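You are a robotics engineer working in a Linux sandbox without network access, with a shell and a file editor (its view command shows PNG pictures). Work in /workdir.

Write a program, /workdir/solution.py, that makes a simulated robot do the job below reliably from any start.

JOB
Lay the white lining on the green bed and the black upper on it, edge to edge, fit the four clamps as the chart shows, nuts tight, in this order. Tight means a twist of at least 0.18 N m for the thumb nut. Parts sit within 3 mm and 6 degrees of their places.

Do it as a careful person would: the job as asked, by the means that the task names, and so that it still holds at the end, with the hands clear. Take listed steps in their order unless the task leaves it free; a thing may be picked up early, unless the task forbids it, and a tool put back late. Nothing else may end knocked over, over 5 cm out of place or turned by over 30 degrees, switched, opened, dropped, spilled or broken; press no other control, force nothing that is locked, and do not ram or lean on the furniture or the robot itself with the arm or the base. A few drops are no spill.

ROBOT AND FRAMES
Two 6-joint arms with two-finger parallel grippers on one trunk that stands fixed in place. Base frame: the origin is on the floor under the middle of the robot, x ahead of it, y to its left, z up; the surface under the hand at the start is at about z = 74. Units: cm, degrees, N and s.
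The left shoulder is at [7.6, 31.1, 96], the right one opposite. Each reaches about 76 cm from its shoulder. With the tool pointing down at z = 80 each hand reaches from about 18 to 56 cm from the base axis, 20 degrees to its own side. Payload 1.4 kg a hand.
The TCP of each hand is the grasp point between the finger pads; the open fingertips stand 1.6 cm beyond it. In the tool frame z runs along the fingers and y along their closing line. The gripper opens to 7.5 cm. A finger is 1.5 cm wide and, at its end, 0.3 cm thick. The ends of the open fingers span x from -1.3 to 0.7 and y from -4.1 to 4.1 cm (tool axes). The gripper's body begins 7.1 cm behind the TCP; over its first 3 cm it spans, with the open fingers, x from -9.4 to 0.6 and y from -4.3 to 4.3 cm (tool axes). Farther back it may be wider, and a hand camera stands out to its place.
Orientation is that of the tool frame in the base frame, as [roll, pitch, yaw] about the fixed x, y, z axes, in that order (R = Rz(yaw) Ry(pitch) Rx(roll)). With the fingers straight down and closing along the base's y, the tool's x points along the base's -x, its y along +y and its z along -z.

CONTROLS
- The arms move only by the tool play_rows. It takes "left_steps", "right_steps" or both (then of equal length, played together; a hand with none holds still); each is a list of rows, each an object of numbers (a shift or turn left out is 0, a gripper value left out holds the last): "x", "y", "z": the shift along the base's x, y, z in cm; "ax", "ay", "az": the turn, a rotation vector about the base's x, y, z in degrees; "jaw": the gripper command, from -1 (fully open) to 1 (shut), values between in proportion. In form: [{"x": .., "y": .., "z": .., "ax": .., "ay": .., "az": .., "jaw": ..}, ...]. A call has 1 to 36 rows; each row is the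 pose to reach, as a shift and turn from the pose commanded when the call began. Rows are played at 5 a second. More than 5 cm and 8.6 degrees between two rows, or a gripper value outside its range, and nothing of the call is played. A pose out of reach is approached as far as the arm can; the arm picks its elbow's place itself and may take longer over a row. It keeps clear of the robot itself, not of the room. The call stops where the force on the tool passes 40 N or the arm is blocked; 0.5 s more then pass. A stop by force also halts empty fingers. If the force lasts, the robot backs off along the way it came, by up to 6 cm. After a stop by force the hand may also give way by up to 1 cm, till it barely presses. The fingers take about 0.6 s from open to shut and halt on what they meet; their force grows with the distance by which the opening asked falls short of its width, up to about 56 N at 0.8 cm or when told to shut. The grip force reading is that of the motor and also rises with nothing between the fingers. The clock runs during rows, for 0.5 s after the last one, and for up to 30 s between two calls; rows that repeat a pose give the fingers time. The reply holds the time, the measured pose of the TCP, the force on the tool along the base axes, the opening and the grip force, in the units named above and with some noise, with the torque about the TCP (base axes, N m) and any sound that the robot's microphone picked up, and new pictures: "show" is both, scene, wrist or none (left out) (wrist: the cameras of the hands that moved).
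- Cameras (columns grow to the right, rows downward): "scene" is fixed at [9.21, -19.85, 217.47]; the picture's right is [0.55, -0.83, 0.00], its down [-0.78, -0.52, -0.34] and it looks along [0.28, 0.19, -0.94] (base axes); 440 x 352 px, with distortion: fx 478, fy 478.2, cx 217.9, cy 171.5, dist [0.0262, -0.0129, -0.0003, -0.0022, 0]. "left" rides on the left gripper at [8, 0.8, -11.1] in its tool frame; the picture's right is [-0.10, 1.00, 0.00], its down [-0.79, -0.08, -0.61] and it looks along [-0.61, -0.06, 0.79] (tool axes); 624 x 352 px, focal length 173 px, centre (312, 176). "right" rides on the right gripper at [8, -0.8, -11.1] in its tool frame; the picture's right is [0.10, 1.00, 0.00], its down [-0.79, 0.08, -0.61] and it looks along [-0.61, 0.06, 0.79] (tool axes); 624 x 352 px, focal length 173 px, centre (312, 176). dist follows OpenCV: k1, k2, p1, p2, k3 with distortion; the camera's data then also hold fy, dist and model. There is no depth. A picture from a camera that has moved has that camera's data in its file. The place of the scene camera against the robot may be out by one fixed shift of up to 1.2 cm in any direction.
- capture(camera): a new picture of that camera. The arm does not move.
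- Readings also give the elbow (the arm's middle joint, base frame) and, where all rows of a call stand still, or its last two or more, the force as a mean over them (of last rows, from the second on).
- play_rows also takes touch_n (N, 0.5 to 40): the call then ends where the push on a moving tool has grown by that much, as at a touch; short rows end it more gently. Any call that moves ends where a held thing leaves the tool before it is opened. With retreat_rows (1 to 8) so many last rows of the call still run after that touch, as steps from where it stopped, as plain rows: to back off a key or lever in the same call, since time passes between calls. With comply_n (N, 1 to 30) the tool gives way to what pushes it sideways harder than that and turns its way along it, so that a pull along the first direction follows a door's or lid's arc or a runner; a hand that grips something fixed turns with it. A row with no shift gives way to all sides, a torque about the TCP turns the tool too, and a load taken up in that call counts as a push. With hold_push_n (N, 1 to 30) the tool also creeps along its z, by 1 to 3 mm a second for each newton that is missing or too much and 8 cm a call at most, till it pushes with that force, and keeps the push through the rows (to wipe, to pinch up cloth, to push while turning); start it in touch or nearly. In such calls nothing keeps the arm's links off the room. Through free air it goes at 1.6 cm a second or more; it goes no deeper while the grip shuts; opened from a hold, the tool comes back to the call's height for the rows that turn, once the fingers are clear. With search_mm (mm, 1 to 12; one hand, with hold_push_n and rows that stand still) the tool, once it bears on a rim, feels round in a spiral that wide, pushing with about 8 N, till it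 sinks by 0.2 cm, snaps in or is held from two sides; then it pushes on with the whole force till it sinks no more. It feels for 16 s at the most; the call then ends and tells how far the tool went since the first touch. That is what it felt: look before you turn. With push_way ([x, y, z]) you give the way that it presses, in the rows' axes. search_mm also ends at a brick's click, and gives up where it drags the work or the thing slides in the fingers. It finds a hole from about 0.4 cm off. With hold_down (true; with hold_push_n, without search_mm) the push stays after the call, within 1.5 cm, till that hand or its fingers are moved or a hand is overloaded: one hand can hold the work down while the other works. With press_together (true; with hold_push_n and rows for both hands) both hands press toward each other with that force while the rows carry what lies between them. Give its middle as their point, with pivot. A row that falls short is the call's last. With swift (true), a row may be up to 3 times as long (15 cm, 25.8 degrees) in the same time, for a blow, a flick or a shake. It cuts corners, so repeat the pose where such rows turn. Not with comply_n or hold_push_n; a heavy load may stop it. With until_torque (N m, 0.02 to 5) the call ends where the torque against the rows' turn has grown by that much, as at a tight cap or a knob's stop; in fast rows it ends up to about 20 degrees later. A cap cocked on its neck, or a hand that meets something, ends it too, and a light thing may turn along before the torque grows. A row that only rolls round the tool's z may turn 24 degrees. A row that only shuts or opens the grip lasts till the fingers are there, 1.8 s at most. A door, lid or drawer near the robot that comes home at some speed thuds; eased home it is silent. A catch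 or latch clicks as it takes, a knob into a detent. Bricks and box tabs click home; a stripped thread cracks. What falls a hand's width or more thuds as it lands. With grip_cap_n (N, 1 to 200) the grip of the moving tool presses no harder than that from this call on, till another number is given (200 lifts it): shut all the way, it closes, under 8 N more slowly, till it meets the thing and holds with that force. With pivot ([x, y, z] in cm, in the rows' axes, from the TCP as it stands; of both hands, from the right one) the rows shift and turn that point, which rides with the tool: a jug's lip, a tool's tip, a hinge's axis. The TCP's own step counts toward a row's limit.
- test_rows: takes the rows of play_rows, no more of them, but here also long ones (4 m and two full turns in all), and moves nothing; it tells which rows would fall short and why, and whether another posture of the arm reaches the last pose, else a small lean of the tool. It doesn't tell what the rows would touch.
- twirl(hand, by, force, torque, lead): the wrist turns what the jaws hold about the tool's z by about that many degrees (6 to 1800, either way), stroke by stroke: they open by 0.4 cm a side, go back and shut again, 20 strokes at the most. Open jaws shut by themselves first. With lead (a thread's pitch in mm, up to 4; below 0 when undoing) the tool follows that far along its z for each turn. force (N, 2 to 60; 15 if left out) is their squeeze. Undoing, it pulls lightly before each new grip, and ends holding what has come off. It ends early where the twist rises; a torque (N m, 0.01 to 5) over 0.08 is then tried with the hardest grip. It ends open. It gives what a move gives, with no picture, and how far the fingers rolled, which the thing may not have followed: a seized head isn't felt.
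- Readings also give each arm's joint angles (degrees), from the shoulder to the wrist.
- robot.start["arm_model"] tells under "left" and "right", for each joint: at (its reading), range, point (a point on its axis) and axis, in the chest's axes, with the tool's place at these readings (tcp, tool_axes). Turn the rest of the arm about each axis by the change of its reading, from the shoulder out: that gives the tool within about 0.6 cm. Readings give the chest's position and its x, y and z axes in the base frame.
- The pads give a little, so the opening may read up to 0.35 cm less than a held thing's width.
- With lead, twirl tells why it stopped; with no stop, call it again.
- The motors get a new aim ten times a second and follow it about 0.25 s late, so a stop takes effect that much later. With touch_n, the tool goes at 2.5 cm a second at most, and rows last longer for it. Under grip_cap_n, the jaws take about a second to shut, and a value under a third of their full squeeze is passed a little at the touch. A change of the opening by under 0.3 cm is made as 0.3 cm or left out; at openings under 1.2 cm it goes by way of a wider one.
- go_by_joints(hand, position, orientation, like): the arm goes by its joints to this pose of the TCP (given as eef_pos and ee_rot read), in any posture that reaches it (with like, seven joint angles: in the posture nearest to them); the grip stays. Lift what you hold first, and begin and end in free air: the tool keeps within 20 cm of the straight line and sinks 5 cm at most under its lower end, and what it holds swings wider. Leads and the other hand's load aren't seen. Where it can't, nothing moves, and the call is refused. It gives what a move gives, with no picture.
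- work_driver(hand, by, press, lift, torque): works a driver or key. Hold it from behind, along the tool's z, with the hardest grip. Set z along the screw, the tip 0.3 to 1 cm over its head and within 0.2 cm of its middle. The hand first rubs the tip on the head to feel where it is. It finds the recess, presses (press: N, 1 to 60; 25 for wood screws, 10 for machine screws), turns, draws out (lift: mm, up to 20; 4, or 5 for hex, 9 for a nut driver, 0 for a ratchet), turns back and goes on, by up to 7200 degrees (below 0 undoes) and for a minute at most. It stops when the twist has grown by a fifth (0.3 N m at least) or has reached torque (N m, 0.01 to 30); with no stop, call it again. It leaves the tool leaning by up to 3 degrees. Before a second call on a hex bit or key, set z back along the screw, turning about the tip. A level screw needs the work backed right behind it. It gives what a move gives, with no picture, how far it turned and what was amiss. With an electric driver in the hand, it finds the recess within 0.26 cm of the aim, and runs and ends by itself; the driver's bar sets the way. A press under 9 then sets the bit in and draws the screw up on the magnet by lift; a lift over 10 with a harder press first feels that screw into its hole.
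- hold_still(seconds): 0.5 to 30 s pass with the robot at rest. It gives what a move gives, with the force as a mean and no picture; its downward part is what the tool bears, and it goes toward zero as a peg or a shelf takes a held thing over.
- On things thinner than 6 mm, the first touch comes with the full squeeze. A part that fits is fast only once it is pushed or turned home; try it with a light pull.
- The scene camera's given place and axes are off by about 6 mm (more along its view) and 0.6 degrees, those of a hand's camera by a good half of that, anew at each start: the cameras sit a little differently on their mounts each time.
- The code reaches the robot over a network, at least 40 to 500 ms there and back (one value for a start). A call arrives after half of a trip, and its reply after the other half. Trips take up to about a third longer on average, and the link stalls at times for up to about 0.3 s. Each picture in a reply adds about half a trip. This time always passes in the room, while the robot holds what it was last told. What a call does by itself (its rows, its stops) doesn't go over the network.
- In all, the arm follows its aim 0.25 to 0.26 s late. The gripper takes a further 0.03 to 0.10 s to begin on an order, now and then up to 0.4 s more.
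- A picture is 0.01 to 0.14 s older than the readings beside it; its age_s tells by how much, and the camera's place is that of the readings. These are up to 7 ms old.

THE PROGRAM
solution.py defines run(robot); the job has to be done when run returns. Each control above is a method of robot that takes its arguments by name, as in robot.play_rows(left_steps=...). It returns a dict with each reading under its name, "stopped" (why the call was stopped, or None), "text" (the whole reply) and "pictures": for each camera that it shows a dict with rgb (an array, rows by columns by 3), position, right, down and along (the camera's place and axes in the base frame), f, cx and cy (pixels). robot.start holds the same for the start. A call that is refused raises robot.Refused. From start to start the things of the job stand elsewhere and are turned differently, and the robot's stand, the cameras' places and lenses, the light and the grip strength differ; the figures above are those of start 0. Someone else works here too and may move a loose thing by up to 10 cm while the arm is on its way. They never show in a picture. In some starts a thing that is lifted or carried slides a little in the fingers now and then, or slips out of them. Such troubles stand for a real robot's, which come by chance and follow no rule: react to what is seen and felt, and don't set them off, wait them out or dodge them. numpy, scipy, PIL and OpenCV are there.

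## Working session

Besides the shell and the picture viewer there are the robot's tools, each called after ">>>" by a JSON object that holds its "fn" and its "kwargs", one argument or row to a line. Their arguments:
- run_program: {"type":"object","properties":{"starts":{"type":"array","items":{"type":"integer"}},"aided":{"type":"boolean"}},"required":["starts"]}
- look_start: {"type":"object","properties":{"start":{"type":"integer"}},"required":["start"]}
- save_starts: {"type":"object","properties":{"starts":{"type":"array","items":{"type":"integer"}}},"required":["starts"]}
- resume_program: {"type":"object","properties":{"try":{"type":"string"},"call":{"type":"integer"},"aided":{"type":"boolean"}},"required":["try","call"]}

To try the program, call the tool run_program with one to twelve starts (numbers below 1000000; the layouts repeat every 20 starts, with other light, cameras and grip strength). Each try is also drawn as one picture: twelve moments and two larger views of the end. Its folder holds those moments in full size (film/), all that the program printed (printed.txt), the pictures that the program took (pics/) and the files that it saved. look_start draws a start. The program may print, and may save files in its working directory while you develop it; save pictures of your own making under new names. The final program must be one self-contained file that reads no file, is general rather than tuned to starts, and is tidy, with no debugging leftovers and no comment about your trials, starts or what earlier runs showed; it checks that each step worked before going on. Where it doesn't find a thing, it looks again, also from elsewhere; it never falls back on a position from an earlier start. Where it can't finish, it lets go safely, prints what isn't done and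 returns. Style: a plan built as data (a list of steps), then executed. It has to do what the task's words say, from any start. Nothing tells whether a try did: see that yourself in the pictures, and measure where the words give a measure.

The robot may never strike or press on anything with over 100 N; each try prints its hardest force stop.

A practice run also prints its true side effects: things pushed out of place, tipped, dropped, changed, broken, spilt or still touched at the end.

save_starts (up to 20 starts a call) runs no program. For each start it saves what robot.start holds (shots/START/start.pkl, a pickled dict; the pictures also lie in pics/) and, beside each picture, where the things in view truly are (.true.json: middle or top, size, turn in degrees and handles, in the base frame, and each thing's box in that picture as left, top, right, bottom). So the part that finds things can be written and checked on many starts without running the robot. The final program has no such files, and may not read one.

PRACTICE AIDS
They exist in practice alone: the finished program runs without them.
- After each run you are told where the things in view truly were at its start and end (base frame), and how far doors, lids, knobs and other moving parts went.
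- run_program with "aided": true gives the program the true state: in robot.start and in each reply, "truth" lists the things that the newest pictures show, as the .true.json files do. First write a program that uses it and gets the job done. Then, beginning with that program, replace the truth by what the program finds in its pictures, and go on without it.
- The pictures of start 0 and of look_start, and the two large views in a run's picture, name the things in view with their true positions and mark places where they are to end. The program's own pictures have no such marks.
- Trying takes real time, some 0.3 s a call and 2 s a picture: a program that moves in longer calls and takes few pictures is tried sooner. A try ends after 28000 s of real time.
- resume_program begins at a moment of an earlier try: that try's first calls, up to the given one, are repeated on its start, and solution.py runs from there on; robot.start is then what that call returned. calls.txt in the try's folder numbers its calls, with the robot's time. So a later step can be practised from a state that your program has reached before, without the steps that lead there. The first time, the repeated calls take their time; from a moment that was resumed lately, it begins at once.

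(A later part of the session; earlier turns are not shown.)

```bash
cd /workdir && cat src/30_vision.py src/40_motion.py && cat build.py dev/exp_base.py dev/e_common.py
```

```text
# ---------------------------------------------------------------- pictures

def hand_solids(gap):
    """Convex point sets in the tool frame that make up the hand as its camera sees it."""
    finger = np.vstack([FINGER, [(-5.5, 0, -5.3), (0.7, 0, -5.3), (0.7, 2.6, -6.6)]])
    finger = finger + [0, gap / 2, 0]
    body = [(x, y, z) for x in (-9, 0.9) for y in (-5.0, 5.0) for z in (-5.9, -12)]
    return [finger, finger * [1, -1, 1], np.array(body)]


class View:
    """A hand camera's picture, with the camera's pose as far as it is known."""

    def __init__(self, picture, camera, covariance, mount, gap):
        self.rgb = picture["rgb"].astype(np.float32)
        self.focal = picture["f"]
        self.centre = np.array([picture["cx"], picture["cy"]], float)
        self.camera, self.covariance, self.mount, self.gap = camera, covariance, mount, gap
        red, green, blue = cv2.split(self.rgb)
        warm = (red + green) / 2 - blue
        self.channels = {
            "green": green - (red + blue) / 2,
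            "dark": -(red + green + blue) / 3,
            "warm": warm,
            "steel": cv2.GaussianBlur(warm, (0, 0), 0.7),
            "red": red - (green + blue) / 2,
            "pale": red,
        }
        self.hidden = np.zeros(red.shape, np.uint8)
        for solid in hand_solids(gap):
            self.hide(solid, mount)

    @property
    def tool(self):
        return self.camera @ inverse(self.mount)

    def hide(self, solid, camera=None, border=3):
        """Leaves the part of the picture that a convex solid covers out of all searches."""
        pixels, depth = self.project(solid, camera)
        if depth.min() > 0.3:
            hull = cv2.convexHull(np.round(np.clip(pixels, -4000, 4000)).astype(np.int32))
            cv2.fillConvexPoly(self.hidden, hull, 1)
            cv2.polylines(self.hidden, [hull], True, 1, 2 * border)

    def project(self, points, camera=None):
        local = apply(inverse(self.camera if camera is None else camera), points)
        depth = local[..., 2:]
        return local[..., :2] / np.maximum(depth, 0.05) * self.focal + self.centre, depth[..., 0]

    def on_plane(self, pixels, z):
        """Where the rays through these pixels meet a level plane; nan where they don't."""
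        flat = (np.asarray(pixels, float) - self.centre) / self.focal
        rays = np.concatenate([flat, np.ones(flat.shape[:-1] + (1,))], -1) @ self.camera[:3, :3].T
        reach = (z - self.camera[2, 3]) / np.where(rays[..., 2:] < -0.05, rays[..., 2:], np.nan)
        return self.camera[:3, 3] + rays * reach

    def shows(self, pixels, masked=True):
        height, width = self.hidden.shape
        inside = ((pixels > 3) & (pixels < [width - 4, height - 4])).all(-1)
        if not masked:
            return inside
        index = np.clip(np.round(pixels), 0, [width - 1, height - 1]).astype(int)
        return inside & (self.hidden[index[..., 1], index[..., 0]] == 0)

    @staticmethod
    def sample(image, pixels):
        grid = np.ascontiguousarray(pixels, np.float32).reshape(len(pixels), -1, 2)
        values = cv2.remap(image, grid, None, cv2.INTER_LINEAR, borderMode=cv2.BORDER_REPLICATE)
        return values.reshape(pixels.shape[:-1] + image.shape[2:])

    def edges(self, channel, pixels, normals, reach):
        """Along each outward normal, where the channel falls most steeply, and how steeply."""
        runs = np.arange(-reach - 2, reach + 2.01, 0.5)
        across = np.column_stack([-normals[:, 1], normals[:, 0]])
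        profile = sum(self.sample(self.channels[channel], (pixels + k * across)[:, None]
                                  + runs[None, :, None] * normals[:, None]) for k in (-1, 0, 1))
        fall = ndimage.gaussian_filter1d(profile / 3, 1.6, axis=1, order=1) * -2
        best = fall[:, 4:-4].argmax(1) + 4
        before, peak, after = (fall[np.arange(len(best)), best + k] for k in (-1, 0, 1))
        fine = 0.5 * (before - after) / np.minimum(before - 2 * peak + after, -1e-6)
        offsets = runs[best] + 0.5 * np.clip(fine, -1, 1)
        return offsets, np.where((peak >= before) & (peak >= after), peak, 0)

    def blobs(self, mask, least):
        """The outlines of the mask's larger patches, largest first."""
        mask = (mask & (self.hidden == 0)).astype(np.uint8)
        contours = cv2.findContours(mask, cv2.RETR_EXTERNAL, cv2.CHAIN_APPROX_NONE)[0]
        contours = [c for c in contours if cv2.contourArea(c) >= least]
        return [c[:, 0].astype(float) for c in sorted(contours, key=cv2.contourArea)[::-1]]


LEAST_FALL = {"green": 3.0, "dark": 7.0, "warm": 2.5, "steel": 1.2, "red": 6.0, "pale": 7.0}
EDGE_NOISE = 0.6


class Body:
    """A rigid thing whose outline is sought in a picture.

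    Its outline is a function of the eye's position in the body's frame that gives points and
    tangents, running counterclockwise round the thing as the eye sees it. The spread says how
    far its pose may be off, by a step in world axes; without one it is fixed.
    """

    def __init__(self, frame, outline, channel, spread=None, masked=True, check=None):
        self.frame = self.expected = frame
        self.outline, self.channel, self.masked, self.check = outline, channel, masked, check
        self.spread = None if spread is None else np.maximum(spread, 1e-5)
        self.in_view = self.matched = 0

    def measure(self, view, reach):
        """Finds the outline's edges near where they are expected."""
        self.points, tangents = self.outline(apply(inverse(self.frame), view.camera[:3, 3]))
        world = apply(self.frame, self.points)
        pixels, depth = view.project(world)
        ahead = view.project(apply(self.frame, self.points + 0.02 * tangents))[0] - pixels
        self.normals = unit(np.column_stack([-ahead[:, 1], ahead[:, 0]]))
        self.visible = (depth > 3) & view.shows(pixels, self.masked)
        pixels = np.where(self.visible[:, None], pixels, 0)
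        offsets, fall = view.edges(self.channel, pixels, self.normals, reach)
        self.found = pixels + offsets[:, None] * self.normals
        self.good = (self.visible & (fall > LEAST_FALL[self.channel])
                     & view.shows(self.found, self.masked))
        if self.check:
            self.good &= self.check(view, self.found, self.normals)

    def linearise(self, view):
        """Each edge's miss in pixels, with its slopes by the camera's step and by the body's."""
        world = apply(self.frame, self.points[self.good])
        pixels, depth = view.project(world)
        normals = self.normals[self.good]
        misses = ((self.found[self.good] - pixels) * normals).sum(1)
        inward = -((pixels - view.centre) * normals).sum(1)
        slopes = np.column_stack([normals * view.focal, inward]) / depth[:, None]
        slopes = slopes @ view.camera[:3, :3].T
        by_camera = -np.hstack([slopes, cross(world - view.camera[:3, 3], slopes)])
        by_body = np.hstack([slopes, cross(world - self.frame[:3, 3], slopes)])
        self.in_view, self.matched = self.visible.sum(), (np.abs(misses) < 1.0).sum()
        return misses, by_camera, by_body

    @property
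    def match(self):
        return self.matched / max(self.in_view, 1)


def fit(view, bodies, reaches, move_camera=True):
    """Moves the camera and the loose bodies till their outlines lie on the picture's edges.

    Returns what the picture alone says of the camera: a pose and its information matrix.
    """
    loose = [body for body in bodies if body.spread is not None]
    size = 6 + 6 * len(loose)
    expected = view.camera
    prior = np.linalg.inv(view.covariance) if move_camera else 1e10 * np.eye(6)
    for reach in reaches:
        for body in bodies:
            body.measure(view, reach)
        for _ in range(3):
            normal, pull = np.zeros((size, size)), np.zeros(size)
            for body in bodies:
                misses, by_camera, by_body = body.linearise(view)
                slopes = np.zeros((len(misses), size))
                slopes[:, :6] = by_camera
                if body in loose:
                    own = slice(6 + 6 * loose.index(body), 12 + 6 * loose.index(body))
                    slopes[:, own] = by_body
                    normal[own, own] += np.diag(body.spread ** -2.0)
                    pull[own] += difference(body.expected, body.frame) / body.spread ** 2
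                scale = max(0.5, reach / 4)
                weights = 1 / (1 + (misses / scale) ** 2) / max(EDGE_NOISE, scale) ** 2
                normal += slopes.T @ (slopes * weights[:, None])
                pull += slopes.T @ (misses * weights)
            seen = (normal.copy(), pull.copy(), view.camera)
            normal[:6, :6] += prior
            pull[:6] += prior @ difference(expected, view.camera)
            step = np.linalg.solve(normal, pull)
            view.camera = nudged(view.camera, step[:6])
            for k, body in enumerate(loose):
                body.frame = nudged(body.frame, step[6 + 6 * k:12 + 6 * k])
    if move_camera:
        view.covariance = np.linalg.inv(normal)[:6, :6]
    normal, pull, camera = seen
    share = normal[:6, 6:] @ np.linalg.inv(normal[6:, 6:])
    information = normal[:6, :6] - share @ normal[6:, :6]
    damping = np.diag([1.0] * 3 + [400.0] * 3)
    step = np.linalg.solve(information + damping, pull[:6] - share @ pull[6:])
    return nudged(camera, step), information


def flat_outline(polygon, spacing, far_only=False):
    """A polygon lying flat. On its near side a thick thing shows its wall, so that may be left."""
    points, tangents = (at_height(part, 0) for part in along_edges(polygon, spacing, 0.6))

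    def outline(eye):
        if not far_only:
            return points, tangents
        far = cross(points - eye, tangents)[:, 2] > 0
        return points[far], tangents[far]
    return outline


def finger_outline(gap):
    points, tangents = [], []
    for first, count in ((0, 16), (1, 4), (3, 8), (4, 12)):
        side = FINGER[first + 1] - FINGER[first]
        points += [FINGER[first] + side * k for k in np.linspace(0.15, 0.88, count)]
        tangents += [-unit(side)] * count
    points = np.array(points) + [0, gap / 2, 0]
    mirror = np.array([1, -1, 1])
    both = np.vstack([points, points * mirror]), np.vstack([tangents, tangents * -mirror])
    return lambda eye: both


BED_OUTLINE = flat_outline(BED, 0.6)
PLATE_OUTLINE = flat_outline(PLATE, 1.2, far_only=True)
CLOTH_OUTLINE = flat_outline(CLOTH, 0.6)


def flat_spread(shift, yaw):
    return np.array([shift, shift, 0.01, 0, 0, yaw])


def match_outline(polygon, points, guesses):
    """The place at which the polygon best fits points of its outline, and the share that fit."""
    model = along_edges(polygon, 0.2)[0]
    best = (None, 0.0)
    for place in guesses:
        place = np.array(place, float)
        for limit in np.geomspace(6, 0.6, 14):
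            local = apply(inverse(flat_pose(place, 0)), at_height(points, 0))[:, :2]
            gaps = np.linalg.norm(local[:, None] - model, axis=2)
            near, gaps = model[gaps.argmin(1)], gaps.min(1)
            weights = 1 / (1 + (gaps / limit) ** 2) ** 2
            middles = [np.average(p, 0, weights) for p in (near, points)]
            spin = ((near - middles[0]).T * weights) @ (points - middles[1])
            yaw = np.arctan2(spin[0, 1] - spin[1, 0], spin[0, 0] + spin[1, 1])
            place = np.r_[middles[1] - turn([0, 0, yaw])[:2, :2] @ middles[0], yaw]
        share = np.mean(1 / (1 + (gaps / 0.6) ** 2))
        if share > best[1]:
            best = (place, share)
    return best


def find_flat(view, mask, polygon, z):
    """The place of a flat thing of this outline among the mask's patches, or None."""
    area = cv2.contourArea(polygon.astype(np.float32))
    middle = along_edges(polygon, 0.2)[0].mean(0)
    best = (None, 0.55)
    for contour in view.blobs(mask, 400)[:6]:
        points = view.on_plane(contour, z)[:, :2]
        if np.isnan(points).any():
            continue
        if not 0.45 * area < cv2.contourArea(points.astype(np.float32)) < 1.5 * area:
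            continue
        free = ~view.sample(cv2.dilate(view.hidden, np.ones((5, 5))), contour).astype(bool)
        free &= view.shows(contour)
        if free.sum() < 60:
            continue
        centre = along_edges(points, 0.3)[0].mean(0)
        guesses = [np.r_[centre - turn([0, 0, yaw])[:2, :2] @ middle, yaw]
                   for yaw in np.arange(8) * np.pi / 4]
        points = points[free]
        found = match_outline(polygon, points[::1 + len(points) // 90], guesses)
        if found[1] > best[1]:
            best = found
    return best[0]


def green_mask(view):
    red, green, blue = cv2.split(cv2.GaussianBlur(view.rgb, (0, 0), 1.0))
    return (green > 1.18 * red + 2) & (green > 1.18 * blue + 2)


# ---------------------------------------------------------------- motion

MOST_ROWS = 36
WRIST, LEVEL_WRIST = [3, 4, 5], [0, 3, 5]


class Trouble(Exception):
    """A step can't be carried out."""


def jaw_for(gap):
    return float(np.clip(1 - 2 * gap / FULL_GAP, -1, 1))


def row_to(aim, start, gap):
    step = difference(aim, start) / np.r_[1, 1, 1, DEG, DEG, DEG]
    row = dict(zip(("x", "y", "z", "ax", "ay", "az"), map(float, step)))
    return row if gap is None else dict(row, jaw=jaw_for(gap))


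def between(first, last, stride, swing=7 * DEG):
    """Poses on the straight way from first (left out) to last."""
    step = difference(last, first)
    count = int(np.ceil(max(np.linalg.norm(step[:3]) / stride,
                            np.linalg.norm(step[3:]) / swing, 1)))
    return [nudged(first, step * (k + 1) / count) for k in range(count)]


class Rig:
    """Both arms, moved in true poses."""

    def __init__(self, robot):
        self.robot = robot
        self.arms = {side: Arm(robot.start, side) for side in SIDES}
        self.reply = robot.start

    def read(self, reply, disturbed=()):
        self.reply = reply
        for arm in self.arms.values():
            if arm in disturbed:
                arm.lose_aim(reply)
            else:
                arm.read(reply)

    def play(self, tracks, gap=None, hold=0, show="none", **options):
        """Plays for each arm a list of aims, as its motors read them. True if all were reached."""
        length = max(len(aims) for aims in tracks.values()) + hold
        tracks = {arm: aims + aims[-1:] * (length - len(aims)) for arm, aims in tracks.items()}
        for first in range(0, length, MOST_ROWS):
            for arm, aims in tracks.items():
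                options[arm.side + "_steps"] = [
                    row_to(aim, arm.aim, gap) for aim in aims[first:first + MOST_ROWS]]
                arm.aim = aims[:first + MOST_ROWS][-1]
            last = first + MOST_ROWS >= length
            reply = self.robot.play_rows(show=show if last else "none", **options)
            short = bool(reply["stopped"]) or "out of reach" in reply["text"]
            self.read(reply, tracks if short else ())
            if short:
                return False
            if "hold_push_n" in options:
                for arm in tracks:
                    arm.follow_push(options["hold_push_n"])
        return True

    def route(self, arm, goals, stride, swift=False):
        """Aims that lead through the goals on straight lines, each ahead by its joints' lag.

        Also gives how far each joint runs after its last reversal.
        """
        joints, lag, last = arm.joints, arm.lag, arm.tool
        aims, runs = [arm.aim], np.zeros(6)
        for goal in goals:
            for tool in between(last, goal, stride, (22 if swift else 7) * DEG):
                ahead, reached = arm.solve(tool, joints)
                if not reached or arm.margin(ahead) < DEG:
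                    raise Trouble("the %s arm can't reach %s" % (arm.side, tool[:3, 3].round()))
                step = ahead - joints
                runs = np.where(runs * step > 0, runs + step, step)
                wanted = np.sign(step) * arm.friction(ahead)
                stuck = (np.abs(runs) < 0.6 * DEG) & (lag * wanted > wanted ** 2)
                share = np.clip(np.abs(runs) / (0.12 * DEG), 0, 1) * ~stuck
                lag = lag + share * (wanted - lag)
                joints = ahead
                aim = arm.chain(joints + lag)[0]
                aims += between(aims[-1], aim, 4.9, (25 if swift else 8.4) * DEG)
            last = goal
        return aims[1:], runs

    def go_both(self, goals, stride=3.5, pressing=False, hold=1, **options):
        routes = {arm: self.route(arm, poses, stride, options.get("swift", False))
                  for arm, poses in goals.items()}
        arrived = self.play({arm: aims for arm, (aims, _) in routes.items()}, hold=hold, **options)
        if arrived and not pressing:
            for arm, (_, runs) in routes.items():
                arm.infer_aim(runs)
        return arrived

    def go(self, arm, *goals, **options):
        return self.go_both({arm: goals}, **options)

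    def trim(self, arm, goal, held=np.eye(4), joints=WRIST, within=0.07, tries=5, **options):
        """Sets a frame on the hand over its goal with three light joints; the rest stay stuck."""
        for attempt in range(tries + 1):
            tool, points, axes = arm.true_chain(arm.joints, arm.play)
            frame = tool @ held
            miss = difference(goal, frame)[[0, 1, 5]]
            if np.hypot(*miss[:2]) < within and abs(miss[2]) < within / 9:
                return True
            if attempt == tries:
                return False
            slopes = np.hstack([cross(axes, frame[:3, 3] - points), axes])[:, [0, 1, 5]]
            step = np.zeros(6)
            step[joints] = np.linalg.solve(slopes[joints].T, miss)
            step *= np.linalg.norm(slopes * [1, 1, 9], axis=1) * np.abs(step) > 0.6 * within
            way = np.sign(step)
            slack = np.maximum(arm.friction(arm.joints) - way * arm.lag, 0)
            aim = arm.chain(arm.joints + arm.lag + step + way * slack)[0]
            self.play({arm: between(arm.aim, aim, 0.6)}, **options)

    def stay(self, arm, **options):
        return self.play({arm: [arm.aim]}, **options)

    def view(self, arm):
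        picture = self.reply["pictures"].get(arm.side)
        if picture is None:
            picture = self.robot.capture(camera=arm.side)["pictures"][arm.side]
        return View(picture, *arm.expected_camera(), arm.true_mount, arm.gap)

    def see_fingers(self, arm, view):
        """Learns from the fingers in this view where the camera sits on the hand."""
        world = view.camera, view.covariance
        view.camera, view.covariance = arm.true_mount, arm.covariance[MOUNT, MOUNT]
        fingers = Body(np.eye(4), finger_outline(arm.gap), "dark", masked=False)
        mount, information = fit(view, [fingers], (3, 2.5) if arm.finger_sightings else (12, 8, 4, 2.5))
        view.camera, view.covariance = world
        if fingers.match > 0.7:
            floor = np.diag([0.04 ** 2] * 3 + [(0.3 * DEG) ** 2] * 3)
            weight = information @ np.linalg.inv(np.eye(6) + floor @ information)
            arm.finger_sightings.append((mount, weight))
            arm.calibrate()
import sys,glob
parts=sorted(glob.glob('/workdir/src/*.py'))
if len(sys.argv)>1 and sys.argv[1]!='final':
    parts=[p for p in parts if p.split('/')[-1]<sys.argv[1]]+sys.argv[2:]
open('/workdir/solution.py','w').write(''.join(open(p).read() for p in parts))

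import pickle, time
np.set_printoptions(precision=2,suppress=True,linewidth=200)
def out(*a):
    with open('out.txt','a') as f: print(*a,file=f)
class Logged:
    def __init__(s,robot):
        s._r=robot;s.base=0;s.start=robot.start;s.Refused=robot.Refused;s.log=[dict(name='start',kw={},r=robot.start)];s.t0=time.time()
    def __getattr__(s,name):
        f=getattr(s._r,name)
        def g(**kw):
            r=f(**kw);s.log.append(dict(name=name,kw=kw,r=r,wall=time.time()-s.t0));return r
        return g
def say(rig,arm,tag=''):
    r=rig.reply
    extra=[l[:200] for l in r['text'].split('\n') if not l.startswith(('left_','right_','time_s','chest','left joints','right joints','pictures'))]
    T=arm.tool
    out(len(rig.robot.log)-1+rig.robot.base,'t%.0f w%.0f'%(r['time_s'],time.time()-rig.robot.t0),tag,arm.side[0],T[:3,3],'yaw %.1f tilt'%(yaw_of(T)/DEG),T[:2,2]/DEG,'F',arm.force,'M',arm.moment,'gap',arm.gap,arm.grip,extra or '')
    rig.robot.log[-1].update(tag=tag,tool=T,side=arm.side,cam=arm.expected_camera()[0],mount=arm.true_mount)
def truth(rig,name):
    return [t for t in rig.reply.get('truth',[]) if name in t['name']]
def see_pallet(rig,arm,P,first=False,extra=()):
    v=rig.view(arm)
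    if len(arm.finger_sightings)<4 and arm.gap>7: rig.see_fingers(arm,v);v=rig.view(arm)
    if first:
        pl=find_flat(v,green_mask(v),BED,BED_Z);v.camera=flat_pose(P,0)@inverse(flat_pose(pl,0))@v.camera
    b=[Body(flat_pose(P,BED_Z),BED_OUTLINE,'green'),Body(flat_pose(P,PLATE_Z),PLATE_OUTLINE,'steel')]
    C0=v.camera;cov=v.covariance
    fit(v,b[:1],(10,6,4) if first or len(arm.sightings)<3 else (4,));v.covariance=cov
    C,inf=fit(v,b+list(extra),(3,2.5))
    arm.sightings.append((arm.joints,arm.play,C,inf));arm.calibrate()
    d=difference(v.camera,C0);out('   seen',d[:3],d[3:]/DEG,[(int(x.matched),int(x.in_view)) for x in b])
    return v
def prelude(robot):
    robot=Logged(robot);rig=Rig(robot);L,R=rig.arms['left'],rig.arms['right']
    tr={t['name']:t for t in robot.start['truth']}
    c=tr['junior lining']['centre'];P=np.array([c[0]+2.5,c[1]-31.48,0])
    rig.go_both({a:[tool_pose([30,a.sign*36,96],0)] for a in(L,R)})
    for a in(L,R):
        for k,(x,y,z,yaw,pi) in enumerate([(0,12,93,0,0),(-3,8,85,-70,0),(-2,10,84,20,15)]):
            rig.go(a,tool_pose([P[0]+x,P[1]+a.sign*y,z],a.sign*yaw*DEG,pi*DEG),hold=1,show='wrist');say(rig,a,'cal');see_pallet(rig,a,P,k==0)
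        rig.go(a,tool_pose([30,a.sign*36,90],0))
        out(a.errors[ZERO]/DEG,a.errors[BASE][:3],a.errors[MOUNT][:3])
    return robot,rig,L,R,P,tr
SN={}
def snap(rig,P,tr):
    import copy
    SN[len(rig.robot.log)-1+rig.robot.base]=copy.deepcopy(dict(arms={k:a.__dict__ for k,a in rig.arms.items()},P=P,tr=tr))
    out('SNAP',len(rig.robot.log)-1+rig.robot.base)
def run(robot):
    import traceback
    if robot.start['time_s']>1:
        tr_,call=open('/workdir/dev/resume.txt').read().split()
        st=pickle.load(open('/workdir/runs/%s/snaps.pkl'%tr_,'rb'))[int(call)]
        robot=Logged(robot);robot.base=int(call);rig=Rig.__new__(Rig);rig.robot=robot;rig.reply=robot.start;rig.arms={}
        for k,d in st['arms'].items():
            rig.arms[k]=Arm.__new__(Arm);rig.arms[k].__dict__.update(d)
        L,R,P,tr=rig.arms['left'],rig.arms['right'],st['P'],st['tr']
    else:
        robot,rig,L,R,P,tr=prelude(robot);snap(rig,P,tr)
    try: experiment(robot,rig,L,R,P,tr)
    except Exception: print(traceback.format_exc()[-500:])
    pickle.dump(robot.log,open('log.pkl','wb'));pickle.dump(SN,open('snaps.pkl','wb'))

OWN=np.array([(9.3,-10.9),(9.3,10.9),(-8.8,4.8),(-8.8,-4.8)])
def T(rig,P):
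    for t in truth(rig,'junior'):
        c=np.array(t['own_corners'])
        if abs(t['centre'][1]-P[1])<15: out('      ',t['name'][7:],(c[:,:2]-P[:2]-OWN).round(1).tolist(),c[:,2],t['top_z'],t['lies_open'])
def cloth_place(rig,name):
    c=np.array(truth(rig,name)[0]['own_corners'])[:,:2];m=OWN.mean(0);s=(OWN-m).T@(c-c.mean(0))
    yaw=np.arctan2(s[0,1]-s[1,0],s[0,0]+s[1,1]);return np.r_[c.mean(0)-turn([0,0,yaw])[:2,:2]@m,yaw]
TIPS=pose([0.3,0,TIP])
```

```bash
cd /workdir && for f in e6 e7 e8 e9 e10 clampfit layouts; do echo "### $f"; cat dev/$f.py; done; cat dev/last.sh dev/mont.py; ls runs
```

```text
### e6

def heel(rig,name):
    c=np.array(truth(rig,name)[0]['own_corners'])[:2,:2];d=c[1]-c[0]
    return flat_pose([*c.mean(0),np.arctan2(-d[0],d[1])],0)@pose([-9.3,0,0])
def experiment(robot,rig,L,R,P,tr):
    a=R;yaw=90*DEG;gap=4.0;xp=-7.0;push=6
    c=np.array(tr['junior upper']['centre']);F=flat_pose([c[0]-1,c[1],0],TABLE_Z)
    def at(x,z,tilt=0): return a.eased(F@nudged(tool_pose([x,0,z],yaw),np.r_[0,0,0,0,-tilt*DEG,0])@pose([0,0,-TIP]))
    rig.go(a,at(xp,3),at(xp,0.6),gap=gap);say(rig,a,'above')
    rig.stay(a,hold=7,hold_push_n=push);say(rig,a,'push')
    rig.stay(a,hold=2,hold_push_n=push,gap=0,show='wrist');say(rig,a,'pinch');T(rig,c-[1,0,0])
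    xf=xp+gap/2;H=10.5-xf
    rig.go(a,at(xp,2),at(xp+5,10,20),at(10,H+2.5,35),hold=1);say(rig,a,'lift')
    F=flat_pose(P,BED_Z+0.2);C=np.eye(4)
    for k in range(4):
        rig.go(a,at(10.5,H+1.2,35),hold=3,show='wrist' if k==0 else 'none');say(rig,a,'over')
        if k==0: T(rig,P);snap(rig,P,tr)
        rig.go(a,at(10,H-1,35),at(6,H-4,32),at(1.5,H-5.5,30),stride=1.2,show='wrist');say(rig,a,'taut %s'%difference(at(1.5,H-5.5,30),a.tool)[:3]);T(rig,P)
        rig.go(a,at(xf+0.8,2,20),at(xf-0.2,1.0,15),stride=1.2,show='wrist');say(rig,a,'down');T(rig,P);snap(rig,P,tr)
        U,Lg=heel(rig,'upper'),heel(rig,'lining');e=place_of(inverse(Lg@pose([9.3,0,0]))@U@pose([9.3,0,0]));out('   REL',e[:2],e[2]/DEG)
        if k==3:break
        rig.go(a,at(xf+2,4,25),at(5,H-4,32),at(10,H,35),stride=2.5)
        F=Lg@inverse(U)@F
    g=a.aim;aims=[shifted(g,[-k*gap/2/5,0,0]) for k in range(1,6)]
    rows=[row_to(x,a.aim,(k+1)*gap/5) for k,x in enumerate(aims)]
    a.aim=aims[-1];rig.read(robot.play_rows(right_steps=rows,show='wrist'));say(rig,a,'open');T(rig,P)
    rig.go(a,shifted(a.tool,[0,0,3]),at(0,10),show='wrist');say(rig,a,'look');T(rig,P);snap(rig,P,tr)
### e7

def experiment(robot,rig,L,R,P,tr):
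    a=R
    V=open('/workdir/dev/variant.txt').read().strip()
    if V=='A':
        rig.stay(a,hold=2,gap=1.5);say(rig,a,'open');
        rig.stay(a,hold=1,gap=1.5,show='wrist');T(rig,P)
        rig.go(a,shifted(a.tool,[0,0,3]),shifted(a.tool,[2,0,10]),stride=1.0,show='wrist');say(rig,a,'look');T(rig,P);snap(rig,P,tr)
    if V=='B':
        for g in (1.2,2,3,4.5):
            rig.stay(a,hold=1,gap=g,show='wrist');say(rig,a,'open');T(rig,P)
        rig.go(a,shifted(a.tool,[0,0,3]),shifted(a.tool,[2,0,10]),stride=1.0,show='wrist');say(rig,a,'look');T(rig,P);snap(rig,P,tr)
### e8

def near(rig,n,p): return min(truth(rig,n),key=lambda t:np.linalg.norm(np.array(t['centre'][:2])-p[:2]))
def brief(t): return {k:v for k,v in t.items() if k not in('box','size','name')}
def experiment(robot,rig,L,R,P,tr):
    rig.go(R,tool_pose([36,-30,88],0),gap=7.5)
    a=L
    rig.go(a,tool_pose([44,34,88],40*DEG),show='wrist');cl=near(rig,'clamp',np.array([55.5,37.9]));out(brief(cl))
    yaw=wrapped(cl['yaw']*DEG+np.pi)
    F=flat_pose([*cl['centre'][:2],yaw],TABLE_Z);G=a.eased(tool_pose(apply(F,[-0.8,0,TIP+0.4]),yaw))
    rig.go(a,a.eased(shifted(G,[0,0,3])),hold=1,gap=4.5,show='wrist');say(rig,a,'over');out(brief(near(rig,'clamp',a.tool[:3,3])))
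    rig.go(a,G,stride=1,hold=1);say(rig,a,'down')
    rig.stay(a,gap=0,hold=1,show='wrist');say(rig,a,'shut')
    rig.go(a,a.eased(shifted(a.tool,[-2,0,5])),tool_pose([38,20,84],0),show='wrist');say(rig,a,'lifted')
    t=near(rig,'clamp',a.tool[:3,3]);out(brief(t))
    Hc=flat_pose([*t['centre'][:2],t['yaw']*DEG+np.pi],t['centre'][2]-0.8);H=inverse(a.tool)@Hc;out(H)
    seat=flat_pose(P,0)@flat_pose(SEATS[2],0);out('seat',seat[:2,3])
    goal=lambda z:shifted(seat,[0,0,z])@inverse(H)
    rig.go(a,goal(STUD_TOP_Z+3),goal(STUD_TOP_Z+0.7),hold=1,show='wrist');say(rig,a,'hover');out(brief(near(rig,'clamp',a.tool[:3,3])),(a.tool@H)[:3,3]);snap(rig,P,tr)
    ok=rig.trim(a,seat,H,show='wrist');say(rig,a,'trim %s'%ok);out(brief(near(rig,'clamp',a.tool[:3,3])),(a.tool@H)[:3,3]);snap(rig,P,tr)
    rig.stay(a,hold=10,hold_push_n=8,search_mm=4,show='wrist');say(rig,a,'search');out(brief(near(rig,'clamp',a.tool[:3,3])),(a.tool@H)[:3,3]);snap(rig,P,tr)
### e9

def near(rig,n,p): return min(truth(rig,n),key=lambda t:np.linalg.norm(np.array(t['centre'][:2])-p[:2]))
def brief(t): return {k:v for k,v in t.items() if k not in('box','size','name')}
def pick(rig,a,xy,yaw):
    rig.go(a,tool_pose([*xy,80],yaw),gap=4.5,show='wrist');t=near(rig,'nut',np.array(xy));out(brief(t))
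    G=tool_pose([*t['centre'][:2],TABLE_Z+TIP+0.35],yaw)
    rig.go(a,G,stride=1,hold=1);say(rig,a,'down');rig.trim(a,G,within=0.15,tries=2);say(rig,a,'trim')
    rig.stay(a,gap=0,hold=1);say(rig,a,'shut')
    rig.go(a,shifted(a.tool,[0,0,6]),show='wrist');say(rig,a,'lifted')
    t=near(rig,'nut',a.tool[:3,3]);out(brief(t));H=inverse(a.tool)@flat_pose([*t['centre'][:2],yaw],t['centre'][2]-0.7);out(H[:3,3]);return H
def experiment(robot,rig,L,R,P,tr):
    a=L;a.follow_push(8)
    rig.go(a,shifted(a.tool,[0,0,0.1]),pressing=True);say(rig,a,'ease')
    rig.stay(a,gap=3.5,hold=1);say(rig,a,'open')
    rig.go(a,shifted(a.tool,[0,0,4]),stride=1.5);say(rig,a,'up')
    rig.go(a,tool_pose([38,36,88],0),gap=7.5)
    a=R;H=pick(rig,a,[52.1,-35.3],0)
    S=flat_pose([28,0,60*DEG],TABLE_Z)@inverse(H)
    rig.go(a,shifted(S,[0,0,6]),shifted(S,[0,0,1]));rig.go(a,shifted(S,[0,0,-0.1]),stride=0.5);say(rig,a,'put');rig.stay(a,gap=4.5,hold=1);rig.go(a,shifted(S,[0,0,6]),tool_pose([34,-30,88],0))
    a=L;H=pick(rig,a,[28,0],-50*DEG)
    b=a.bearing(np.array([45.8,11]));seat=flat_pose([45.8,10.98,b+105*DEG],0)
    goal=lambda z:shifted(seat,[0,0,z])@inverse(H)
    rig.go(a,goal(STUD_TOP_Z+4),goal(STUD_TOP_Z+0.7),hold=1,show='wrist');say(rig,a,'hover');t=near(rig,'nut',a.tool[:3,3]);out(brief(t),(a.tool@H)[:3,3])
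    e=np.r_[np.array(t['centre'][:2])-(a.tool@H)[:2,3],0];seat=shifted(seat,-e)
    ok=rig.trim(a,seat,H);rig.stay(a,show='wrist');say(rig,a,'trim %s'%ok);out(brief(near(rig,'nut',a.tool[:3,3])),(a.tool@H)[:3,3]);tr['H']=H;tr['seat']=seat;snap(rig,P,tr)
### e10

def near(rig,n,p): return min(truth(rig,n),key=lambda t:np.linalg.norm(np.array(t['centre'][:2])-p[:2]))
def brief(t): return {k:v for k,v in t.items() if k not in('box','size','name')}
def experiment(robot,rig,L,R,P,tr):
    a=L;H=pose([0,0,0],np.diag([-1.,1,-1]))
    def N(): rig.stay(a,show='wrist');out('     ',brief(near(rig,'nut',a.tool[:3,3])),'held',(a.tool@H)[:3,3])
    c=np.array([45.72,10.8,76.82]);b=a.bearing(c);y0=yaw_of(a.tool)
    def at(yaw,z): return tool_pose([c[0],c[1],z],yaw)
    def arc(y0,y1,z,st=21):
        n=int(np.ceil(abs(y1-y0)/(st*DEG)));return [at(y0+(y1-y0)*(k+1)/n,z) for k in range(n)]
    z=78.7
    def stroke(y0,y1,z,gap,hold,st=21,**o):
        aims,runs=rig.route(a,arc(y0,y1,z,st),3.5,True);ok=rig.play({a:[a.aim]+aims},gap=gap,hold=hold,swift=True,**o)
        if gap>3: a.infer_aim(runs)
    c[:2]=45.85,10.88
    y1=-30*DEG;stroke(y0,y1,z,4,0);say(rig,a,'back');y0=y1;N()
    rig.stay(a,gap=0,hold=1);say(rig,a,'shut')
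    for k in range(12):
        y0-=(2 if k<6 else 8)*DEG;rig.go(a,at(y0,z),pressing=True,hold=2);say(rig,a,'tight lag %.1f'%(a.lag[5]/DEG))
        if k%2:N()
    rig.stay(a,gap=4,hold=1);rig.go(a,at(y0,z+4));N()
### clampfit
import pickle,numpy as np,glob,json,sys
exec(''.join(open(p).read() for p in sorted(glob.glob('src/*.py'))[:4]))
np.set_printoptions(precision=2,suppress=True,linewidth=200)
def prism(poly,z0,z1): return np.vstack([at_height(poly,z0),at_height(poly,z1)])
BODY=prism(np.array([(-3.1,-1.1),(0.85,-1.1),(0.85,1.1),(-3.1,1.1)]),0,1.6)
NOSE=prism(np.array([(0.85,-1.1),(3.1,-0.7),(3.1,0.7),(0.85,1.1)]),0.8,1.6)
tiles=[]
for run,idx,side in [('019_start0',[2,3,4,6,13],'left'),('024_start0',[3,8],'left'),('021_start0',[21],'left')]:
    L=pickle.load(open(f'runs/{run}/log.pkl','rb'))
    for i in idx:
        e=L[i];p=e['r']['pictures'].get(side)
        if p is None: continue
        j=i
        while 'cam' not in L[j] and j>0: j-=1
        if 'cam' not in L[j]: continue
        v=View(p,L[j]['cam'],None,L[j]['mount'],3)
        for t in e['r']['truth']:
            if 'clamp' not in t['name']: continue
            F=flat_pose([*t['centre'][:2],t['yaw']*DEG+np.pi],t['centre'][2]-0.8)
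            px,d=v.project(apply(F,BODY))
            if d.mean()>17 or not v.shows(px.mean(0)[None],False)[0]: continue
            c=v.project(apply(F,[[0,0,0.8]]))[0][0];x0,y0=np.round(c-50).astype(int);K=4
            im=cv2.warpAffine(p['rgb'][:,:,::-1],np.float32([[K,0,-x0*K],[0,K,-y0*K]]),(100*K,100*K),flags=cv2.INTER_CUBIC)
            im=(255*(im/255.)**0.7).astype(np.uint8)
            for S in (BODY,NOSE):
                for q in (v.project(apply(F,S))[0]-[x0,y0])*K: cv2.circle(im,tuple(np.round(q).astype(int)),2,(0,255,0),-1)
            for q in (v.project(apply(F,[[0,0,1.6],[-2.2,0,1.6]]))[0]-[x0,y0])*K: cv2.circle(im,tuple(np.round(q).astype(int)),2,(255,255,0),-1)
            tiles.append(im)
tiles=(tiles+[tiles[0]*0]*12)[:12]
cv2.imwrite('v/m.png',np.vstack([np.hstack(tiles[k:k+4]) for k in (0,4,8)]))
### layouts
import json,glob,numpy as np
for S in range(20):
    d={}
    for f in glob.glob(f'shots/{S}/pics/*.true.json'):
        j=json.load(open(f)); j=j if isinstance(j,list) else j.get('things',j)
        for t in j: d[(t['name'],tuple(np.round(t['centre'][:2])))]=t
    c=[t for t in d.values() if 'lining' in t['name']][0]['centre'];P=(c[0]+2.5,c[1]-31.48)
    s='%2d P(%.0f,%.0f) '%(S,*P)
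    for t in d.values():
        x,y=t['centre'][:2]
        r=[np.hypot(x-6,y-k*30) for k in(1,-1)];k=int(np.argmin(r));b=np.degrees(np.arctan2(y-(30,-30)[k],x-6))
        if 'clamp' in t['name']:
            yaw=t.get('turn',t.get('yaw_deg',t.get('yaw')));
            s+=' C(%.0f,%.0f)%s%.0f/%+.0f'%(x,y,'LR'[k],r[k],(yaw+180-b+180)%360-180)
    for t in d.values():
        x,y=t['centre'][:2]
        r=[np.hypot(x-6,y-k*30) for k in(1,-1)];k=int(np.argmin(r))
        if 'nut' in t['name']: s+=' N(%.0f,%.0f)%s%.0f'%(x,y,'LR'[k],r[k])
    print(s)
#!/bin/bash
# usage: last.sh [npics] [side]
d=$(ls -d /workdir/runs/* | tail -1); echo $d; cat $d/out.txt | cut -c1-${W:-330}; tail -n 8 $d/printed.txt | cut -c1-300
if [ -n "$1" ]; then python3 /workdir/dev/mont.py /workdir/v/m.png 2 1 $(ls $d/pics/*${2}.png | tail -$1); fi
import sys,cv2,numpy as np
def mont(files,out,cols=2,scale=1.5,crop=None):
    ims=[]
    for f in files:
        im=cv2.imread(f) if isinstance(f,str) else f
        if crop: im=im[crop[1]:crop[3],crop[0]:crop[2]]
        im=cv2.resize(im,None,fx=scale,fy=scale,interpolation=cv2.INTER_CUBIC)
        if isinstance(f,str): cv2.putText(im,f.split('/')[-1][:-4],(3,14),0,0.5,(0,255,255),1)
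        ims.append(im)
    H=max(i.shape[0] for i in ims);W=max(i.shape[1] for i in ims)
    ims=[cv2.copyMakeBorder(i,0,H-i.shape[0],0,W-i.shape[1],0) for i in ims]
    while len(ims)%cols: ims.append(np.zeros_like(ims[0]))
    cv2.imwrite(out,np.vstack([np.hstack(ims[i:i+cols]) for i in range(0,len(ims),cols)]))
if __name__=='__main__':
    out,cols,scale=sys.argv[1],int(sys.argv[2]),float(sys.argv[3])
    a=sys.argv[4:];crop=None
    if ',' in a[0]: crop=[int(v) for v in a[0].split(',')];a=a[1:]
    mont(a,out,cols,scale,crop)
002_start1
003_start1
004_start1
005_start1
005_start14
006_start0
007_start0
008_start0
009_start0
010_start0
011_start0
012_start0
013_start0
014_start0
015_start0
016_start0
017_start0
019_start0
020_start0
021_start0
022_start0
023_start0
024_start0
025_start0
026_start0
```

View /workdir/start0/pics/000_scene.png

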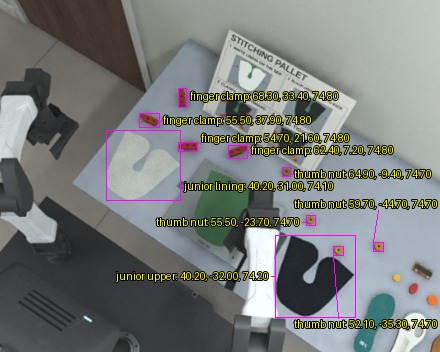

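```bash
cd /workdir && python3 dev/layouts.py && python3 - <<'E'
import json
j=json.load(open('shots/0/pics/000_scene.true.json'))
for t in j['things']: print(t)
E
ls shots/0 shots/0/pics; python3 dev/mont.py v/m.png 2 1.4 shots/0/pics/000_left.png shots/0/pics/000_right.png shots/3/pics/000_left.png shots/3/pics/000_right.png
```

```text
 0 P(43,-0)  C(56,38)L50/+88 C(68,33)L62/+35 C(62,7)L61/-14 C(55,22)L49/+136 N(56,-24)R50 N(60,-45)R56 N(65,-9)R62 N(52,-35)R46
 1 P(33,-0)  C(63,26)L58/+163 C(52,20)L48/-105 C(52,8)L51/-168 C(45,30)L39/+123 N(42,-22)R37 N(51,-6)R51 N(44,-38)R39 N(55,-39)R50
 2 P(43,-10)  C(60,-1)R61/+47 C(54,19)L49/-5 C(75,24)L69/-107 C(58,12)L55/-150 N(69,-46)R65 N(56,-30)R50 N(54,-52)R53 N(60,-22)R54
 3 P(43,-0)  C(58,8)L56/-96 C(53,32)L47/-82 C(76,34)L71/+116 C(63,35)L57/+83 N(39,-47)R37 N(58,-18)R53 N(60,-32)R54 N(54,-37)R49
 4 P(33,-10)  C(51,14)L48/+144 C(46,7)L47/-174 C(49,-0)R53/-59 C(52,26)L47/+178 N(53,-43)R49 N(43,-50)R42 N(45,-32)R39 N(45,-44)R41
 5 P(33,-0)  C(47,28)L41/+24 C(60,34)L54/+137 C(50,12)L48/+5 C(52,35)L46/+34 N(47,-6)R47 N(50,-42)R46 N(49,-30)R43 N(50,-24)R45
 6 P(38,-0)  C(54,27)L48/-23 C(56,4)L57/-80 C(48,30)L42/+83 C(58,13)L55/-68 N(62,-36)R56 N(54,-11)R52 N(58,-28)R53 N(54,-28)R48
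 7 P(38,-5)  C(50,18)L45/-171 C(55,12)L52/-9 C(54,28)L48/-20 C(56,-10)R54/+56 N(71,-33)R65 N(56,-38)R50 N(47,-46)R45 N(57,-21)R52
 8 P(33,-10)  C(49,12)L47/+138 C(42,10)L41/+126 C(47,24)L41/+116 C(52,1)L55/-48 N(56,-41)R51 N(46,-54)R46 N(52,-28)R46 N(49,-44)R45
 9 P(38,-0)  C(74,35)L68/+159 C(52,24)L47/-105 C(62,31)L56/+166 C(55,-0)R57/-103 N(46,-20)R42 N(55,-12)R52 N(64,-33)R58 N(56,-19)R51
10 P(33,5)  C(46,27)L41/+119 C(43,37)L38/-133 C(49,16)L46/+97 C(52,42)L48/+5 N(49,2)L52 N(52,-27)R46 N(57,-22)R52 N(49,-45)R46
11 P(33,-10)  C(46,25)L41/+41 C(42,17)L38/+119 C(50,-4)R51/+126 C(49,-25)R44/-159 N(48,-44)R45 N(52,-12)R49 N(49,-49)R47 N(47,-37)R41
12 P(33,-5)  C(58,23)L53/-73 C(48,22)L43/+139 C(51,-2)R53/+166 C(51,14)L48/-53 N(58,-35)R52 N(63,-38)R58 N(49,-15)R45 N(49,-27)R43
13 P(38,-0)  C(62,17)L57/+80 C(52,17)L48/-165 C(50,40)L45/+2 C(68,36)L63/+54 N(54,-30)R49 N(54,-4)R55 N(55,-11)R53 N(46,-21)R41
14 P(33,-0)  C(54,24)L48/-168 C(63,25)L58/-51 C(48,-5)R48/+146 C(44,26)L38/-56 N(43,-45)R40 N(64,-32)R58 N(49,-34)R43 N(42,-22)R37
15 P(38,-0)  C(48,32)L43/+30 C(52,19)L47/-26 C(62,25)L56/-167 C(54,10)L52/-171 N(53,-16)R49 N(43,-46)R40 N(47,-23)R42 N(54,-24)R48
16 P(33,-0)  C(48,29)L42/-48 C(50,10)L48/+67 C(49,18)L44/+83 C(49,2)L51/+144 N(48,-11)R46 N(40,-44)R37 N(53,-28)R47 N(47,-22)R42
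17 P(38,-0)  C(50,41)L45/+116 C(60,29)L54/+64 C(49,32)L43/+149 C(52,16)L48/+154 N(64,-30)R58 N(47,-30)R41 N(52,-7)R52 N(50,-21)R45
18 P(33,-0)  C(52,14)L49/+142 C(50,34)L44/+93 C(61,24)L55/+123 C(46,24)L41/+7 N(48,-5)R49 N(56,-38)R50 N(44,-36)R39 N(49,-15)R46
19 P(33,5)  C(44,27)L38/+44 C(67,32)L61/-97 C(53,32)L47/-109 C(50,17)L46/+68 N(53,-37)R48 N(50,-4)R51 N(43,-23)R38 N(49,-19)R45
{'name': 'junior lining', 'centre': [40.2, 31.0, 74.1], 'corners': [[31.4, 36.9, 74.1], [31.4, 25.2, 74.1], [48.5, 20.1, 74.1], [48.5, 41.9, 74.1]], 'top_z': 74.2, 'own_corners': [[48.5, 20.1, 74.1], [48.5, 41.9, 74.1], [30.4, 35.8, 74.1], [30.4, 26.2, 74.1]], 'lies_open': 1.0, 'box': [106, 130, 180, 200]}
{'name': 'junior upper', 'centre': [40.2, -32.0, 74.2], 'corners': [[31.4, -26.1, 74.2], [31.4, -37.8, 74.2], [48.5, -42.9, 74.2], [48.5, -21.1, 74.2]], 'top_z': 74.3, 'own_corners': [[48.5, -42.9, 74.2], [48.5, -21.1, 74.2], [30.4, -27.2, 74.2], [30.4, -36.8, 74.2]], 'lies_open': 1.0, 'box': [275, 235, 355, 317]}
{'name': 'finger clamp', 'centre': [55.5, 37.9, 74.8], 'size': [6.2, 2.2, 1.6], 'yaw': -83.0, 'tilt': 0, 'foot_top_z': [74.0, 75.6], 'box': [139, 113, 159, 127]}
{'name': 'finger clamp', 'centre': [68.3, 33.4, 74.8], 'size': [6.2, 2.2, 1.6], 'yaw': -142.0, 'tilt': 0, 'foot_top_z': [74.0, 75.6], 'box': [178, 88, 186, 107]}
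{'name': 'finger clamp', 'centre': [62.4, 7.2, 74.8], 'size': [6.2, 2.2, 1.6], 'yaw': 144.0, 'tilt': 0, 'foot_top_z': [74.0, 75.6], 'box': [228, 145, 247, 158]}
{'name': 'finger clamp', 'centre': [54.7, 21.6, 74.8], 'size': [6.2, 2.2, 1.6], 'yaw': -54.0, 'tilt': 0, 'foot_top_z': [74.0, 75.6], 'box': [178, 142, 197, 151]}
{'name': 'thumb nut', 'centre': [55.5, -23.7, 74.7], 'size': [2.6, 2.5, 1.4], 'yaw': -59.0, 'tilt': 0, 'foot_top_z': [74.0, 75.4], 'box': [306, 215, 315, 225]}
{'name': 'thumb nut', 'centre': [59.7, -44.7, 74.7], 'size': [2.6, 2.5, 1.4], 'yaw': -146.0, 'tilt': 0, 'foot_top_z': [74.0, 75.4], 'box': [373, 242, 383, 251]}
{'name': 'thumb nut', 'centre': [64.9, -9.4, 74.7], 'size': [2.6, 2.5, 1.4], 'yaw': -104.0, 'tilt': 0, 'foot_top_z': [74.0, 75.4], 'box': [282, 167, 290, 176]}
{'name': 'thumb nut', 'centre': [52.1, -35.3, 74.7], 'size': [2.6, 2.5, 1.4], 'yaw': 144.0, 'tilt': 0, 'foot_top_z': [74.0, 75.4], 'box': [333, 246, 343, 255]}
shots/0:
pics
start.pkl

shots/0/pics:
000_left.json
000_left.png
000_left.true.json
000_right.json
000_right.png
000_right.true.json
000_scene.json
000_scene.png
000_scene.true.json
```

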